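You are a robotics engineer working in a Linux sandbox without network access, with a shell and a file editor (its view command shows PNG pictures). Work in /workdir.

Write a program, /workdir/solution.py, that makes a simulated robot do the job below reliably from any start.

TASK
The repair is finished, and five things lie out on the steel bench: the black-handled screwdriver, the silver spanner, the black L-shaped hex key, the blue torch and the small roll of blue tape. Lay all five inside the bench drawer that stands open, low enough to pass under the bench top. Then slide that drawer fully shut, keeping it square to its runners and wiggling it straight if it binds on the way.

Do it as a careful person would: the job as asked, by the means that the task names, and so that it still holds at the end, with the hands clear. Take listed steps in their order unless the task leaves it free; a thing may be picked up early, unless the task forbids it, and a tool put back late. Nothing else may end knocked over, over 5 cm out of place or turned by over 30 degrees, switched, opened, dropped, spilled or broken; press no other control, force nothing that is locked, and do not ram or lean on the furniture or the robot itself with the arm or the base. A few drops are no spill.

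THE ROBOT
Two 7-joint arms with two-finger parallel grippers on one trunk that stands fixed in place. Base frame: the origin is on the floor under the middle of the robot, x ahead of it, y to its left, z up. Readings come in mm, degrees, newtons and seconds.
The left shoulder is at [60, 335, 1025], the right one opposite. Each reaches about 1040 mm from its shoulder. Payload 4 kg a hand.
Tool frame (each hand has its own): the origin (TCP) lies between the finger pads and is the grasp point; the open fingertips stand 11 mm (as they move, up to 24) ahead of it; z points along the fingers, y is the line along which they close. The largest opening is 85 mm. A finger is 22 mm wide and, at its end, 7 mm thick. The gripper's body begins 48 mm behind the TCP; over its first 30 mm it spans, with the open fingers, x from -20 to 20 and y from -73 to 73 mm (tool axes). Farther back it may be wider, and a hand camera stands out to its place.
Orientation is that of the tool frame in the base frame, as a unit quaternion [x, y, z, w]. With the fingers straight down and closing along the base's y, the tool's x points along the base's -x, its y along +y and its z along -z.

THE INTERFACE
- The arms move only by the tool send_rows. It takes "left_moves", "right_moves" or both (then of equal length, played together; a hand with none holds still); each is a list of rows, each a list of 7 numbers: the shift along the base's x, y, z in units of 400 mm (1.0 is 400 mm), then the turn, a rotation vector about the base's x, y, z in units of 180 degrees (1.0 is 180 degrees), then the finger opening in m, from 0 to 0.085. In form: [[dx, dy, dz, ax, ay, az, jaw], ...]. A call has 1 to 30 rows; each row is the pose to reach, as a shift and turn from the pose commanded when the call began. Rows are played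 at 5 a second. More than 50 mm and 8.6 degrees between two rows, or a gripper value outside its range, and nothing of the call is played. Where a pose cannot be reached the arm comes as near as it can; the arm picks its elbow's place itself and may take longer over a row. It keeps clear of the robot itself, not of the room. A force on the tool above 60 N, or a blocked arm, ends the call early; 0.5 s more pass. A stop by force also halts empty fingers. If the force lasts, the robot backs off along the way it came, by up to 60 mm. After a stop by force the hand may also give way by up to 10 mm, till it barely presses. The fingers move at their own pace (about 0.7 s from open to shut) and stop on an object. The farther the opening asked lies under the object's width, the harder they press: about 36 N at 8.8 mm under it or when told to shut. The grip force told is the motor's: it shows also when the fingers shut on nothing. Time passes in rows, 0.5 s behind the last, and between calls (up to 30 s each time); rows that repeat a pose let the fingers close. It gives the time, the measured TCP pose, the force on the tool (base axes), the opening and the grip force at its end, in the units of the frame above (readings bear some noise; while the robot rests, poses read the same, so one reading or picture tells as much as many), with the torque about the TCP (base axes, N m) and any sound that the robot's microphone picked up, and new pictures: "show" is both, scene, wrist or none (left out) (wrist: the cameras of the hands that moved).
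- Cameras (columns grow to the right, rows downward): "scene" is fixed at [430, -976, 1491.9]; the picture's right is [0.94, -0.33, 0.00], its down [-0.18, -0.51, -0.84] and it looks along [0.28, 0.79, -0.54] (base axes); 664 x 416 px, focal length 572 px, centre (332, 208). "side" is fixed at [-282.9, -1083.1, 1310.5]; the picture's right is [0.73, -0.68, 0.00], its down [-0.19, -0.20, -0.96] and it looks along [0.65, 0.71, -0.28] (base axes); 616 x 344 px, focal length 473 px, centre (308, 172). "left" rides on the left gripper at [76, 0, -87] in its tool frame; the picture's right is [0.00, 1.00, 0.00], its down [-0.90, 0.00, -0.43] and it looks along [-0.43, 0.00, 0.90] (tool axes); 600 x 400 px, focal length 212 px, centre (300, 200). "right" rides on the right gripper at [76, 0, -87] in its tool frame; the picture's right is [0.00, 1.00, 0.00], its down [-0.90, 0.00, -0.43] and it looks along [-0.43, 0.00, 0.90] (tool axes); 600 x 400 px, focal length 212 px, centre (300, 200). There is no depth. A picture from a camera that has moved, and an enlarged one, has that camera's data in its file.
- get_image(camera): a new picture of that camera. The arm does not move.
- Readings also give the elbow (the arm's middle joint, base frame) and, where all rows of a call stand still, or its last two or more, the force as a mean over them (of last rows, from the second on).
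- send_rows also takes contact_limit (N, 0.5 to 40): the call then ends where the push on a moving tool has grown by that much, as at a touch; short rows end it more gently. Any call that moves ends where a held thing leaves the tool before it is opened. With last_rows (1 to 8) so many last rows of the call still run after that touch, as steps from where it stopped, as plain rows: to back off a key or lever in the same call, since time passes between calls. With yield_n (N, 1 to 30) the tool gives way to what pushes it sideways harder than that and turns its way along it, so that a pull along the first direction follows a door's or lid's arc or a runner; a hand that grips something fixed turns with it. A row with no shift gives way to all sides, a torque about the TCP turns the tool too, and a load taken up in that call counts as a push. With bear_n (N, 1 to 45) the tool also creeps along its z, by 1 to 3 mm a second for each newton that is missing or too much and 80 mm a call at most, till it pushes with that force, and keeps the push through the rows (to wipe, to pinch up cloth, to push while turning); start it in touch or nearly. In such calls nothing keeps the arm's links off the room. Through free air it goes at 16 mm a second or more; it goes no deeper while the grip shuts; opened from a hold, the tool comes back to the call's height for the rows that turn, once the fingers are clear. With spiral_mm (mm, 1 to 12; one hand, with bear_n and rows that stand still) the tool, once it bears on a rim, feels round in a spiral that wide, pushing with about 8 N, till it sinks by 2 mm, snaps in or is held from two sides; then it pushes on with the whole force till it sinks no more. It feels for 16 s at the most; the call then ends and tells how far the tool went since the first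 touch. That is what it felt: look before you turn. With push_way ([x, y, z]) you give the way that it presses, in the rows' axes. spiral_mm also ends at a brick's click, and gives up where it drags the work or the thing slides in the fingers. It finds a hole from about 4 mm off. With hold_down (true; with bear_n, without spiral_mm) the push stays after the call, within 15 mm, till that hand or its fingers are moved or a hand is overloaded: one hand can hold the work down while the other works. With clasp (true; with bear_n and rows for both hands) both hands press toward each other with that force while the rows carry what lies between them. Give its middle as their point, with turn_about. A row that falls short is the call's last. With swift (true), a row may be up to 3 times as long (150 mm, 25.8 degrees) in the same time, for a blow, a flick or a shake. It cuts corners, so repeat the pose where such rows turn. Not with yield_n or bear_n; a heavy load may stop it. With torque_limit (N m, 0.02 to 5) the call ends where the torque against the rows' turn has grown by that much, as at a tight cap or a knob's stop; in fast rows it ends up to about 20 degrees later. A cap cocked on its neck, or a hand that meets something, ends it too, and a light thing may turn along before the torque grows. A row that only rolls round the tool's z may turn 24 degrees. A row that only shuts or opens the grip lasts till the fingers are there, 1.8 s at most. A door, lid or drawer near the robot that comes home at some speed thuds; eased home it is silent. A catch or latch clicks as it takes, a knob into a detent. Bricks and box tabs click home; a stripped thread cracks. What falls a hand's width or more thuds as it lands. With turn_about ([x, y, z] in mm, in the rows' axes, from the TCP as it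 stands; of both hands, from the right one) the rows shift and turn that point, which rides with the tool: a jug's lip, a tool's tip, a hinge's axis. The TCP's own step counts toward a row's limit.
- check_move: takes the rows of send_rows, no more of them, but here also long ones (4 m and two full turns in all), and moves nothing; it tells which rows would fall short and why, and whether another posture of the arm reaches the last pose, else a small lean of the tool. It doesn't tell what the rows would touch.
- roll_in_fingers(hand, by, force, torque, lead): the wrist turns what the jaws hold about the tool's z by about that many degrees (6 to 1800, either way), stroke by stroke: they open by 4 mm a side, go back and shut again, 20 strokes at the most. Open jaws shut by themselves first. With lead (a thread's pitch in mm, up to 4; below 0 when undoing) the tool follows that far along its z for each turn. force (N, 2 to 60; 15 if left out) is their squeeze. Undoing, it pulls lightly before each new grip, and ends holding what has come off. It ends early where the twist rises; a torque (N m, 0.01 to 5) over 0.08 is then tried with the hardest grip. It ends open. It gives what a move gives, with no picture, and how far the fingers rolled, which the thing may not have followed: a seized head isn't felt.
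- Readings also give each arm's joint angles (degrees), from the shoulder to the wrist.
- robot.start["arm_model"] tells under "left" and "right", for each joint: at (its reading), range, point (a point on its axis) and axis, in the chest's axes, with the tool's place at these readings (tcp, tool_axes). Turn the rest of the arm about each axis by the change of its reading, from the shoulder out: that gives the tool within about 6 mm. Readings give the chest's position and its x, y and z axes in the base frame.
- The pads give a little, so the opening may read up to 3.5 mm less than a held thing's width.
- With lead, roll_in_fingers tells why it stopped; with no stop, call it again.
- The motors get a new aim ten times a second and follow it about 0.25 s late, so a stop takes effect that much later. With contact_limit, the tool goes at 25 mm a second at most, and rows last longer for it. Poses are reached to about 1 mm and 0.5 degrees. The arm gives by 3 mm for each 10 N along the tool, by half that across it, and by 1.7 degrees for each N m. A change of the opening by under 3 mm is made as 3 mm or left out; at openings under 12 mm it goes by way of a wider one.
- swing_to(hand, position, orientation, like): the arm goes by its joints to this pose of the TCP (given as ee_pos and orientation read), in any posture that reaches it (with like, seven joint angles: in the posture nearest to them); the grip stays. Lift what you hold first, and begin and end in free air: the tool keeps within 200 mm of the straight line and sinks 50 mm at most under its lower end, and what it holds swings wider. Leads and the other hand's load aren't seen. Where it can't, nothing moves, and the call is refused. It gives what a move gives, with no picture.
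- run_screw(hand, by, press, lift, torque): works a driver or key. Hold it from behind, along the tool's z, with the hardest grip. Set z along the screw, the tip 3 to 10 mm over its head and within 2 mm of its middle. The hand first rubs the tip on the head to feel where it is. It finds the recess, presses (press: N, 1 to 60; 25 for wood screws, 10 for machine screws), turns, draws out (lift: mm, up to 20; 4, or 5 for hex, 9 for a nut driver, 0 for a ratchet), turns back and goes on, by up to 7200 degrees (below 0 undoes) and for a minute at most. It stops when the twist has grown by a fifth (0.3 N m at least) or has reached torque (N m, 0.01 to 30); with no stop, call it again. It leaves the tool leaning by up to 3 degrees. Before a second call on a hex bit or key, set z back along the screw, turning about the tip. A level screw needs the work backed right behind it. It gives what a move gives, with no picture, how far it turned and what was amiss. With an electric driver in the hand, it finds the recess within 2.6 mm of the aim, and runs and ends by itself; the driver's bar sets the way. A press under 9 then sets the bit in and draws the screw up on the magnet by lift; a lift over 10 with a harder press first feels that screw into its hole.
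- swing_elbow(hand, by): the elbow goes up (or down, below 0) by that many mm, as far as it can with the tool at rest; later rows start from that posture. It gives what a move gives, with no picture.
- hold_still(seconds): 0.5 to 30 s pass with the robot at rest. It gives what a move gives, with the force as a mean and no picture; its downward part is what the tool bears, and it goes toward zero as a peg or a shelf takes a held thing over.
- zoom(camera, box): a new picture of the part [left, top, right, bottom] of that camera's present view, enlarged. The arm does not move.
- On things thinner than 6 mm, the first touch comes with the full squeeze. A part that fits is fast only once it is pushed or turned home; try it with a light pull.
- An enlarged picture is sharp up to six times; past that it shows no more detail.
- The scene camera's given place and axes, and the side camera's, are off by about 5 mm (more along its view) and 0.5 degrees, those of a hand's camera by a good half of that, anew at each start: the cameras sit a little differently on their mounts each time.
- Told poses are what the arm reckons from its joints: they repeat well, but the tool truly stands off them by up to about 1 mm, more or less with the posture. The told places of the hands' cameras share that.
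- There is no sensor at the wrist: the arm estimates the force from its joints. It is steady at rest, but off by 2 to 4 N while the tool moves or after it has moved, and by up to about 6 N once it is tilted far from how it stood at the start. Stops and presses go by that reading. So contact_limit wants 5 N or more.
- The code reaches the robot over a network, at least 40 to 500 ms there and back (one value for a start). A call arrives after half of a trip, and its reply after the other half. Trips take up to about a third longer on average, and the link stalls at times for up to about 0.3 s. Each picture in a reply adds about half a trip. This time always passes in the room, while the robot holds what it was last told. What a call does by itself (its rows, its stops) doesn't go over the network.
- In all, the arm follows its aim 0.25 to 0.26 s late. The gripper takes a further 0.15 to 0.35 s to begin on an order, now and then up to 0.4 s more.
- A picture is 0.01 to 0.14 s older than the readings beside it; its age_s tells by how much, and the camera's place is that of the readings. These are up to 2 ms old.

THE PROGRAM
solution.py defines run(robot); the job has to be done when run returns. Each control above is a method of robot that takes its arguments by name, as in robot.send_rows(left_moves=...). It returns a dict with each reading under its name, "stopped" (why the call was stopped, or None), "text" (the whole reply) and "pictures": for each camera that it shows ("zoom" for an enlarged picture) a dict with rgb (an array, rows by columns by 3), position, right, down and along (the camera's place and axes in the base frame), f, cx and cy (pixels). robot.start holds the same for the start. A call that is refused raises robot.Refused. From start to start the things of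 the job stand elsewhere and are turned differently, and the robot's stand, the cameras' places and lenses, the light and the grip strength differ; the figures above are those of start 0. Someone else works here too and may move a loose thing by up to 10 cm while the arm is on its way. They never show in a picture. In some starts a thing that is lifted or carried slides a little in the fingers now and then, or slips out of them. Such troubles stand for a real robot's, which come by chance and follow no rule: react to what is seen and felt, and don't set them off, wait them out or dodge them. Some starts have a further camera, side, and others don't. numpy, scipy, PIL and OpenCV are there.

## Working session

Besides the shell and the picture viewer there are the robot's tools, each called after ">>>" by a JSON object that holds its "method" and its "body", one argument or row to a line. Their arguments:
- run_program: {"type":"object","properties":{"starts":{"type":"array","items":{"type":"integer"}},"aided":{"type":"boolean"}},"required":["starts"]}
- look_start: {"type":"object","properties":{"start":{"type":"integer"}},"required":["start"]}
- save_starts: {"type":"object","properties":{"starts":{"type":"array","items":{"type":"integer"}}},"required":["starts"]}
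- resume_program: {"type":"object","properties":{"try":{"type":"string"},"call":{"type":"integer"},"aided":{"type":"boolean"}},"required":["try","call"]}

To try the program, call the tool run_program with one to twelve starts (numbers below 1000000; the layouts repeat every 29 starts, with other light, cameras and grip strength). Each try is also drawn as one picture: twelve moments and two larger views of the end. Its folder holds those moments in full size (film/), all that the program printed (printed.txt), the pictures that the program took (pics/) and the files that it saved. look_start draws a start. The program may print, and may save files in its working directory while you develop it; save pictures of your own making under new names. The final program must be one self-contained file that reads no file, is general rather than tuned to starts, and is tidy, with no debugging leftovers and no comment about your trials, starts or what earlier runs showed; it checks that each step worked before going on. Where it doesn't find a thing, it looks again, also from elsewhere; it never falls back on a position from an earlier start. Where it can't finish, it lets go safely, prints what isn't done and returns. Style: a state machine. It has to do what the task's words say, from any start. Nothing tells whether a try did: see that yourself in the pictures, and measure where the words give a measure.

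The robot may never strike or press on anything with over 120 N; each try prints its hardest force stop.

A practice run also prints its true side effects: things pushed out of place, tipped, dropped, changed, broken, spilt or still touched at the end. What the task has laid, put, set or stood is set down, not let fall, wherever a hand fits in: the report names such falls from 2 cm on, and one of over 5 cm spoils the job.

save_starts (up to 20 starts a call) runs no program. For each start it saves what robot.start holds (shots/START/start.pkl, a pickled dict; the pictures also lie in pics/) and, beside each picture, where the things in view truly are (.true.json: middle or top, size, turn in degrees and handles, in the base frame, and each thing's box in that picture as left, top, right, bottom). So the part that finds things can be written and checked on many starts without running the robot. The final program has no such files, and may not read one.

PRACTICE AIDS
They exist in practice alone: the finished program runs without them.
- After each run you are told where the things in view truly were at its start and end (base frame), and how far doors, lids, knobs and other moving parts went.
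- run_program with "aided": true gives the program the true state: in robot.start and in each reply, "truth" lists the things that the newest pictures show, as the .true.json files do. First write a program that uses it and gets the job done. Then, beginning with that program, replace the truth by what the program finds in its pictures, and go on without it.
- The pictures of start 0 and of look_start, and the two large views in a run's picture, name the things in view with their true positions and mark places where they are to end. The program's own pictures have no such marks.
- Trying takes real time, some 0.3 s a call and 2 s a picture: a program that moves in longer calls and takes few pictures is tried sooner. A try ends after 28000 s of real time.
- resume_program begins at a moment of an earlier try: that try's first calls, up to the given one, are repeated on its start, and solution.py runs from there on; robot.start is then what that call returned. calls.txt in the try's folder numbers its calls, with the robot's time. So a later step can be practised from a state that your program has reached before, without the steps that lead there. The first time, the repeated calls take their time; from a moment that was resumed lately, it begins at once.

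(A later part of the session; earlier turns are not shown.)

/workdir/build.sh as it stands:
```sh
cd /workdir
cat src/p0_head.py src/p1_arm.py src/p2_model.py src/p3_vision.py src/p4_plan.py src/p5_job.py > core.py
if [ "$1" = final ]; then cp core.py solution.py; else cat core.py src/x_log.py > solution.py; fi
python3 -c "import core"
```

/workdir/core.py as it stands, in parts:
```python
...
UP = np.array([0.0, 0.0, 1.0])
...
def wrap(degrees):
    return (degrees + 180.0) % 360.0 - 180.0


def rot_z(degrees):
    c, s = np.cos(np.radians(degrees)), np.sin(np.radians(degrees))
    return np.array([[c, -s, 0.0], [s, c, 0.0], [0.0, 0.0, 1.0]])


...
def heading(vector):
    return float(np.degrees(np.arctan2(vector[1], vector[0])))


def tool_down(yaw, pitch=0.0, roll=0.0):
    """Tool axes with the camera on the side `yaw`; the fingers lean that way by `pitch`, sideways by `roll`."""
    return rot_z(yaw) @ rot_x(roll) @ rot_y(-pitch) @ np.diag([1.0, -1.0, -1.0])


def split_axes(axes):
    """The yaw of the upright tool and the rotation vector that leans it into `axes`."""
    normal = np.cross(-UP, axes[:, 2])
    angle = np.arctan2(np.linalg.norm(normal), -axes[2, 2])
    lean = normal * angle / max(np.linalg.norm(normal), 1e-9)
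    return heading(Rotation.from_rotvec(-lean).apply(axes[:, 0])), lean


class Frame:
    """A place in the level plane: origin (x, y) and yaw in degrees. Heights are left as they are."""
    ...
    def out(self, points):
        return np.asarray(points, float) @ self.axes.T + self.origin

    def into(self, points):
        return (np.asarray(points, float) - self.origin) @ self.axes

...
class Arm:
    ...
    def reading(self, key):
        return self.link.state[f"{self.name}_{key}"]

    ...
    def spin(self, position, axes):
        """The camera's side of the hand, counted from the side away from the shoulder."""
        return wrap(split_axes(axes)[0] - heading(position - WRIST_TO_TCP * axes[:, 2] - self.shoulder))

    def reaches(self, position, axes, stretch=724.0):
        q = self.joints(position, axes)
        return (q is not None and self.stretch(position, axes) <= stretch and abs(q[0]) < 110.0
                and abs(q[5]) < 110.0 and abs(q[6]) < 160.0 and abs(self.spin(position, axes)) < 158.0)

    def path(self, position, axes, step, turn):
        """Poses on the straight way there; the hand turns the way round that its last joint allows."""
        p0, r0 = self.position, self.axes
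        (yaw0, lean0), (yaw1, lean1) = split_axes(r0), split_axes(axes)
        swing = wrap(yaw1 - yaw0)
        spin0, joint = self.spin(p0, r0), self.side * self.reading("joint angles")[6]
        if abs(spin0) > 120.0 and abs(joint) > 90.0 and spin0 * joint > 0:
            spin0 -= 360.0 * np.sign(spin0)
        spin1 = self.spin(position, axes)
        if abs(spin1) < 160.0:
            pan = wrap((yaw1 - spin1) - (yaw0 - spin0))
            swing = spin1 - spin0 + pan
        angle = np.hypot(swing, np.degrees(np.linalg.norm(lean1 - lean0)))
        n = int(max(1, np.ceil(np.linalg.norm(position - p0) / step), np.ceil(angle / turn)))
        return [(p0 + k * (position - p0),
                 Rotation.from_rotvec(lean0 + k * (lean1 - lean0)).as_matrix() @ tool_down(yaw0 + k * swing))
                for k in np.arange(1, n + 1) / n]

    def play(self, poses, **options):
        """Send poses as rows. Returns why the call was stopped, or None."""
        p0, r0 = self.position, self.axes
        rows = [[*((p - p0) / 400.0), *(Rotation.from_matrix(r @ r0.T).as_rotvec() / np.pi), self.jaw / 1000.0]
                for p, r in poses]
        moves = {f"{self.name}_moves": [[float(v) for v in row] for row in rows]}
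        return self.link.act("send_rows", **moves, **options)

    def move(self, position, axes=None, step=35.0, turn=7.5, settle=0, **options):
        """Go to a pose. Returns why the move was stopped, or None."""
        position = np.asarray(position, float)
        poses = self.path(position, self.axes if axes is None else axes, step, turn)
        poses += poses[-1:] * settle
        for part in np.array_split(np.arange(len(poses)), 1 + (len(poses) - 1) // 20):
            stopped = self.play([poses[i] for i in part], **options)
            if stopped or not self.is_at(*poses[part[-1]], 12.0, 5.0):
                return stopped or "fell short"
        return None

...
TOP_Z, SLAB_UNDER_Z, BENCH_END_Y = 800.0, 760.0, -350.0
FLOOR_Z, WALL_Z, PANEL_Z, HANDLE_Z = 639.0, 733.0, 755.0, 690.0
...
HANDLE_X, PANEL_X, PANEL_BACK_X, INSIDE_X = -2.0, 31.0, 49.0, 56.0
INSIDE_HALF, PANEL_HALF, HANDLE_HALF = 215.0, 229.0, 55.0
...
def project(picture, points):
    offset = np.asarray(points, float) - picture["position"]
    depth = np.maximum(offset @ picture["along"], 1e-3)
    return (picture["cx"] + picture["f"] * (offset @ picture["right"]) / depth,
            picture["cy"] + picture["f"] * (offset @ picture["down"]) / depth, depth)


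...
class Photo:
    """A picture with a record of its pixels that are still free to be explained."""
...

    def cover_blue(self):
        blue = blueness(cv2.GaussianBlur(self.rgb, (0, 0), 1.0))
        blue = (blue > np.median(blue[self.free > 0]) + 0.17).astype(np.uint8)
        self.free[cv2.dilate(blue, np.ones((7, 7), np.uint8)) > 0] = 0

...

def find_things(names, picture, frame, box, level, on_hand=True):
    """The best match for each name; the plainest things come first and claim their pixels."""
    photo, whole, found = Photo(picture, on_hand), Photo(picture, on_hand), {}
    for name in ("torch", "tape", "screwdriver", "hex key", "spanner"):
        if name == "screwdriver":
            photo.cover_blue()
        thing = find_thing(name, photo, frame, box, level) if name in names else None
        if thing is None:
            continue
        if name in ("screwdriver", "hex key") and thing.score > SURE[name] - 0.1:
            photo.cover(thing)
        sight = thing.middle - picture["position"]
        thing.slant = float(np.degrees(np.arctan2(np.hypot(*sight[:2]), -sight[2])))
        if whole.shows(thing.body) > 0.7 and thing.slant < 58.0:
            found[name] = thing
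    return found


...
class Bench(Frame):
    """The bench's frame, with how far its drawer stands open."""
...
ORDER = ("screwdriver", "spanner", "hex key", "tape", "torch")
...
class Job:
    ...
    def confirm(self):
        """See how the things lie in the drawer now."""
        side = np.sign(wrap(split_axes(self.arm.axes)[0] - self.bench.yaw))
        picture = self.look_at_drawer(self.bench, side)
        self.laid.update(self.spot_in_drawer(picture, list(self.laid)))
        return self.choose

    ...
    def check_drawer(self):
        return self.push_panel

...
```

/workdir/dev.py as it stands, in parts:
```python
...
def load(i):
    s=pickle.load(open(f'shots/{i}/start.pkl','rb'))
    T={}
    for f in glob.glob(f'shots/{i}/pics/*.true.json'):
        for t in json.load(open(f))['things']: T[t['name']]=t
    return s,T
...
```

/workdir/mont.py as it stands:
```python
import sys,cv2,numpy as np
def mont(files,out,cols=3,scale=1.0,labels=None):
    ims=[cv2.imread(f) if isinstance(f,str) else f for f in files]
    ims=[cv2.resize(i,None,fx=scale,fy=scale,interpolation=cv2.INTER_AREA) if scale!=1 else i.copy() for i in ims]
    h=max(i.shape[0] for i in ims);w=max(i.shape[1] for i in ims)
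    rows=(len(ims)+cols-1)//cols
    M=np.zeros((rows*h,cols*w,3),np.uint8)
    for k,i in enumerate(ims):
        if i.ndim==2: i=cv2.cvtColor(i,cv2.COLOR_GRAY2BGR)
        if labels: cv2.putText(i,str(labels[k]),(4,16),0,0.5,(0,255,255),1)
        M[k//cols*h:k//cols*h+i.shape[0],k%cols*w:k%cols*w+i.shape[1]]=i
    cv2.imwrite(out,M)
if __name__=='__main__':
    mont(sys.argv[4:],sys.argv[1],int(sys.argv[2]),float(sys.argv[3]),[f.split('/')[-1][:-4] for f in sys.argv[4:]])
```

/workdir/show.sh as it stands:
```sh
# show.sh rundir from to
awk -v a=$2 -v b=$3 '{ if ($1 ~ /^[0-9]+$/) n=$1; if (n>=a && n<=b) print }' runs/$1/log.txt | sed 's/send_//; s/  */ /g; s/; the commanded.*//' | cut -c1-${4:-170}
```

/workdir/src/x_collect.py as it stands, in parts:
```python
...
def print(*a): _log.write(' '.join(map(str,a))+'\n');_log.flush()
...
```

```bash
cd /workdir && awk '/STATE push_handle/{f=1} f' runs/011_start12/log.txt | head -14 | sed 's/send_//; s/  */ /g'; awk '/STATE approach spanner/{f=1} f' runs/011_start0/log.txt | head -20 | sed 's/send_//; s/  */ /g' | cut -c1-170; sh show.sh 011_start6 91 96
```

```text
STATE push_handle torch
 141 t314 r 13 [-131.4 0.8 904.1] w 31.6 F [1.8, -1.3, 0.1] q3 -45.3 
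 142 t317 r 12 [-172.5 -0.5 905.5] w 31.6 F [2.8, -0.6, -1.2] q3 -51.7 
 143 t320 r 8 [-173.5 -0.2 748.5] w 31.6 F [2.0, 0.2, 0.3] q3 -38.1 
 144 t324 r 17 10.0 [-163.7 0.3 733.9] w 31.6 F [1.8, -0.9, -1.3] q3 -50.9 
 145 t328 r 16 10.0 [-152.9 -0.5 719.9] w 31.6 F [3.1, 0.0, 0.3] q3 -63.8 
 146 t330 r 16 10.0 [-146.8 1.2 714.4] w 31.6 F [2.2, 0.0, -0.4] q3 -77.3 
 147 t331 r 10 10.0 [-145.1 1.3 714.3] w 31.6 F [0.1, -0.5, -1.3] q3 -77.3 
 148 t332 r 6 [-146.8 1.5 717.6] w 31.6 F [0.3, -0.5, -2.1] q3 -78.1 
 149 t334 r 6 [-146.6 1.3 905.2] w 31.6 F [1.4, -1.5, -0.8] q3 -92.1 
STATE push_handle torch
 150 t339 r 9 [-173.5 1.4 905. ] w 31.6 F [1.0, -1.1, 0.3] q3 68.4 
 151 t340 swing r 0 [-173.4 1.4 905. ] w 31.6 F [1.1, -1.2, 0.3] q3 68.3 
 152 t342 r 8 [-173.2 -1.5 748.4] w 31.6 F [1.4, 0.2, 0.0] q3 39.5 
STATE approach spanner
 57 t132 l 2 [ 46.9 88.5 905.7] w 85.1 F [-0.1, -0.7, 0.5] q3 16.3 
 58 t134 l 3 [ 46.8 90.5 869.9] w 85.1 F [0.3, -1.3, 0.3] q3 15.9 
 59 get_image
 REFIT 0.71 [1.1 0.3] 0.5
STATE grasp spanner
 60 t136 l 3 [ 46.9 90.7 870.1] w 37.3 F [0.3, -1.2, 0.3] q3 15.9 
 61 t139 l 8 6.0 [ 49.4 84.3 833.5] w 37.3 F [0.6, -0.7, -0.5] q3 15.0 
 62 t141 l 7 6.0 [ 50.6 82.8 824.1] w 37.3 F [0.2, -0.8, 3.2] q3 14.8 
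 63 t143 l 3 [ 51.4 82.2 825.5] w 18.9 F [-0.8, 0.8, 4.9] q3 14.9 
 64 t145 l 3 [ 51.4 82.1 825.4] w 36.8 F [-0.8, 0.0, -0.6] q3 14.8 
 65 t147 l 4 [ 46.1 90.1 866.9] w 36.8 F [0.0, -1.3, -0.3] q3 14.8 
STATE inspect spanner
 66 t148 l 2 [ 45.5 90.2 905.5] w 36.8 F [-0.6, 0.3, -0.5] q3 14.8 
 67 t149 l 2 [ 23.9 115.8 939.8] w 85.1 F [-0.6, -0.9, 0.6] q3 17.9 
 68 get_image
 SEEN to 0.90 [ 311. -141.] [-0. 1.] | ta 0.91 [ 94. 248.] [ 2. -4.] | he 0.88 [ 111. -288.] [-4. -0.] | sp 0.45 [82. 24.] [ 3. -1.] | sc* 0.93 [-120. 90.] [2. 2.]
 GRIP left hold 6.0 turn 0.0 pitch 20 roll 0 open 37.0 firm True gap 99 pos [ 80.5 26.2 826.4] place [ -75. -102. 644.] -90
STATE inspect spanner
 69 t152 l 2 [ 46.4 62. 936.1] w 85.1 F [-0.6, 1.2, 0.4] q3 16.8 
 91 t229 l 11 [ 96.9 98.6 852.9] w 62.0 F [1.0, 1.1, -0.8] q3 90.7 
 92 t231 l 12 [ 95.6 97. 852.6] w 62.0 F [0.9, 0.5, 0.4] q3 90.5 
 93 t233 l 11 [ 69.1 89.5 852.7] w 62.0 F [0.0, 0.4, 0.4] q3 93.2 
STATE set_down tape
 94 t235 l 16 8.0 [ 59.8 86.3 837.1] w 62.0 F [-0.7, 0.4, 1.1] q3 93.2 
 95 t236 l 15 8.0 [ 51.6 84.5 825.6] w 62.0 F [0.6, -0.1, -0.3] q3 89.4 
 96 t238 l 14 8.0 [ 47.8 82.9 821.7] w 62.0 F [0.7, 0.7, 1.5] q3 89.0 row 4 (left hand): TOUCH 
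```

```bash
cd /workdir && python3 - <<'E'
s=open('src/p1_arm.py').read()
s=s.replace("and abs(q[0]) < 110.0\n","and abs(q[0]) < 110.0 and q[1] > 7.0\n")
a=s.index("    def path(");b=s.index("    def play(")
s=s[:a]+'''    def path(self, position, axes, step, turn, arc):
        """Poses on the way there, straight or on an arc round the shoulder.

        The hand turns the way round that its last joint allows.
        """
        p0, r0 = self.position, self.axes
        (yaw0, lean0), (yaw1, lean1) = split_axes(r0), split_axes(axes)
        swing = wrap(yaw1 - yaw0)
        spin0, joint = self.spin(p0, r0), self.side * self.reading("joint angles")[6]
        if abs(spin0) > 120.0 and abs(joint) > 90.0 and spin0 * joint > 0:
            spin0 -= 360.0 * np.sign(spin0)
        spin1 = self.spin(position, axes)
        if abs(spin1) < 160.0:
            swing = spin1 - spin0 + wrap((yaw1 - spin1) - (yaw0 - spin0))
        pan = wrap(heading(position - self.shoulder) - heading(p0 - self.shoulder)) if arc else 0.0
        begin, end = p0 - self.shoulder, rot_z(-pan) @ (position - self.shoulder)
        length = np.hypot(np.linalg.norm(end - begin), np.radians(pan) * max(np.hypot(*begin[:2]), np.hypot(*end[:2])))
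        angle = np.hypot(swing, np.degrees(np.linalg.norm(lean1 - lean0)))
        n = int(max(1, np.ceil(length / step), np.ceil(angle / turn)))
        return [(self.shoulder + rot_z(k * pan) @ (begin + k * (end - begin)),
                 Rotation.from_rotvec(lean0 + k * (lean1 - lean0)).as_matrix() @ tool_down(yaw0 + k * swing))
                for k in np.arange(1, n + 1) / n]

'''+s[b:]
s=s.replace("settle=0, **options):","settle=0, arc=False, **options):").replace("axes, step, turn)\n        poses +=","axes, step, turn, arc)\n        poses +=")
open('src/p1_arm.py','w').write(s)

s=open('src/p3_vision.py').read()
s=s.replace('''    def cover_blue(self):''','''    def keep_inside(self, corners):
        """Give up all pixels outside this outline."""
        cols, rows, depth = project(self.picture, np.linspace(corners, np.roll(corners, 1, 0), 20).reshape(-1, 3))
        pixels = np.clip(np.stack([cols, rows], -1)[depth > 20.0], -3000, 3000).astype(np.int32)
        self.free &= cv2.fillConvexPoly(np.zeros_like(self.free), cv2.convexHull(pixels), 1)

    def cover_blue(self):''')
s=s.replace('''def find_things(names, picture, frame, box, level, on_hand=True):
    """The best match for each name; the plainest things come first and claim their pixels."""
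    photo, whole, found = Photo(picture, on_hand), Photo(picture, on_hand), {}
''','''def find_things(names, picture, frame, box, level, window=None):
    """The best match for each name, seen through the window if there is one.

    The plainest things come first and claim their pixels.
    """
    photo, whole, found = Photo(picture), Photo(picture), {}
    if window is not None:
        photo.keep_inside(window)
        whole.keep_inside(window)
''')
s+='''

def find_in_drawer(names, picture, bench, rise=0.0):
    """The best matches that lie within the drawer's walls, `rise` over its floor."""
    front = INSIDE_X - bench.opening
    mouth = [(x, side * (INSIDE_HALF - 3.0), z) for x, z, side in
             ((front + 2.0, WALL_Z, 1), (-3.0, SLAB_UNDER_Z, 1), (-3.0, SLAB_UNDER_Z, -1), (front + 2.0, WALL_Z, -1))]
    found = find_things(names, picture, bench, (front + 5.0, 30.0, 5.0 - INSIDE_HALF, INSIDE_HALF - 5.0),
                        FLOOR_Z + rise, bench.out(mouth))
    bodies = {name: bench.into(thing.body) for name, thing in found.items()}
    return {name: thing for name, thing in found.items()
            if bodies[name][:, 0].min() > front - 10.0 and np.abs(bodies[name][:, 1]).max() < INSIDE_HALF + 10.0}
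'''
open('src/p3_vision.py','w').write(s)
E
sh build.sh; cat > e10.py <<'E'
from core import *
import glob,pickle,sys
from multiprocessing import Pool
TN = {'screwdriver':'cross screwdriver','spanner':'spanner','hex key':'hex key','tape':'insulating tape','torch':'torch'}
def f(fn):
    d=pickle.load(open(fn,'rb'));B=Bench(Frame(*d['bench'][:3]),d['bench'][3])
    r=find_in_drawer(ORDER,d['pic'],B);o=[]
    for n in ORDER:
        c=np.array(d['truth'][TN[n]]['centre']);pres=c[2]<760
        t=r.get(n);e=np.linalg.norm((t.middle-c)[:2]) if t else -1
        o.append((n,pres,t.score if t else 0,e,fn))
    return o
if __name__=='__main__':
    fs=[x for p in sys.argv[1:] for x in glob.glob(f'runs/{p}*/p*confirm.pkl')+glob.glob(f'runs/{p}*/p*check_drawer.pkl')]
    with Pool(2) as P: R=sum(P.map(f,fs),[])
    for n in ORDER:
        pr=sorted([r for r in R if r[0]==n and r[1]],key=lambda r:r[2]);ab=sorted([r for r in R if r[0]==n and not r[1]],key=lambda r:-r[2])
        print(n,len(pr),'present low',[(round(r[2],2),round(r[3]),r[4][5:-12]) for r in pr[:4]],'med',round(np.median([r[2] for r in pr]),2),'maxerr',round(max(r[3] for r in pr)))
        print('   absent',len(ab),[(round(r[2],2),r[4][5:-12]) for r in ab[:3]])
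E
time python3 e10.py 010 011
```

```text
screwdriver 58 present low [(np.float64(0.72), 4, '010_start2/p101'), (np.float64(0.74), 4, '010_start1/p070'), (np.float64(0.75), 2, '011_start6/p122'), (np.float64(0.76), 2, '011_start6/p036')] med 0.9 maxerr 8
   absent 8 [(np.float64(0.15), '010_start0/p138'), (np.float64(0.0), '010_start0/p049'), (np.float64(0.0), '010_start0/p073')]
spanner 51 present low [(np.float64(0.45), 9, '010_start1/p070'), (np.float64(0.46), 10, '010_start1/p091'), (np.float64(0.48), 1, '010_start2/p059'), (np.float64(0.5), 4, '010_start0/p138')] med 0.65 maxerr 11
   absent 15 [(np.float64(0.43), '010_start4/p058'), (np.float64(0.43), '011_start6/p076'), (np.float64(0.42), '011_start11/p067')]
hex key 41 present low [(np.float64(0.84), 3, '011_start7/p132'), (np.float64(0.87), 9, '010_start1/p091'), (np.float64(0.88), 4, '010_start0/p073'), (np.float64(0.89), 2, '010_start2/p139')] med 0.94 maxerr 10
   absent 25 [(np.float64(0.43), '010_start4/p058'), (np.float64(0.4), '011_start11/p089'), (np.float64(0.39), '010_start3/p059')]
tape 26 present low [(np.float64(0.78), 1, '011_start7/p132'), (np.float64(0.8), 1, '011_start10/p163'), (np.float64(0.82), 3, '010_start2/p139'), (np.float64(0.84), 4, '010_start4/p154')] med 0.88 maxerr 11
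   absent 40 [(np.float64(0.22), '011_start6/p147'), (np.float64(0.05), '011_start7/p082'), (np.float64(0.04), '011_start8/p100')]
torch 14 present low [(np.float64(0.8), 3, '010_start5/p156'), (np.float64(0.81), 9, '011_start11/p156'), (np.float64(0.82), 5, '011_start0/p182'), (np.float64(0.85), 4, '011_start8/p166')] med 0.89 maxerr 9
   absent 52 [(np.float64(0.15), '011_start9/p092'), (np.float64(0.14), '011_start12/p110'), (np.float64(0.14), '011_start10/p142')]
real	0m31.252s
user	0m55.363s
sys	0m1.601s
```

```bash
cd /workdir && cat > e11.py <<'E'
from core import *
import glob,pickle,sys
from mont import mont
ims=[]
for a in sys.argv[1:]:
    d=pickle.load(open(glob.glob('runs/'+a+'*.pkl')[0],'rb'));B=Bench(Frame(*d['bench'][:3]),d['bench'][3])
    im=d['pic']['rgb'][...,::-1].copy()
    for n,t in find_in_drawer(ORDER,d['pic'],B).items():
        if t.score>0.3:
            c,r,_=project(d['pic'],t.body*[1,1,0]+t.middle*UP)
            if n=='spanner':
                for x,y in zip(c,r): im[int(np.clip(y,0,399)),int(np.clip(x,0,599))]=(0,0,255)
            print(a,n,round(t.score,2),B.into(t.middle).round(),end='; ')
    ims.append(cv2.resize(im[:330,190:410],None,fx=1.7,fy=1.7));print()
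mont(ims,'v/a.png',4,1.0,sys.argv[1:])
E
python3 e11.py 010_start4/p058 011_start6/p076 010_start1/p070 010_start2/p059
```

```text
010_start4/p058 screwdriver 0.96 [-124.  -88.  654.]; 010_start4/p058 hex key 0.43 [-191.  173.  642.]; 010_start4/p058 spanner 0.43 [ -9. 130. 644.]; 
011_start6/p076 screwdriver 0.84 [-123.  -91.  654.]; 011_start6/p076 hex key 0.91 [-60. 138. 642.]; 011_start6/p076 spanner 0.43 [   1. -130.  644.]; 
010_start1/p070 screwdriver 0.74 [-118.  -95.  654.]; 010_start1/p070 spanner 0.45 [-73.  16. 644.]; 
010_start2/p059 screwdriver 0.77 [-124.  -90.  654.]; 010_start2/p059 spanner 0.48 [-76.  16. 644.]; 
```

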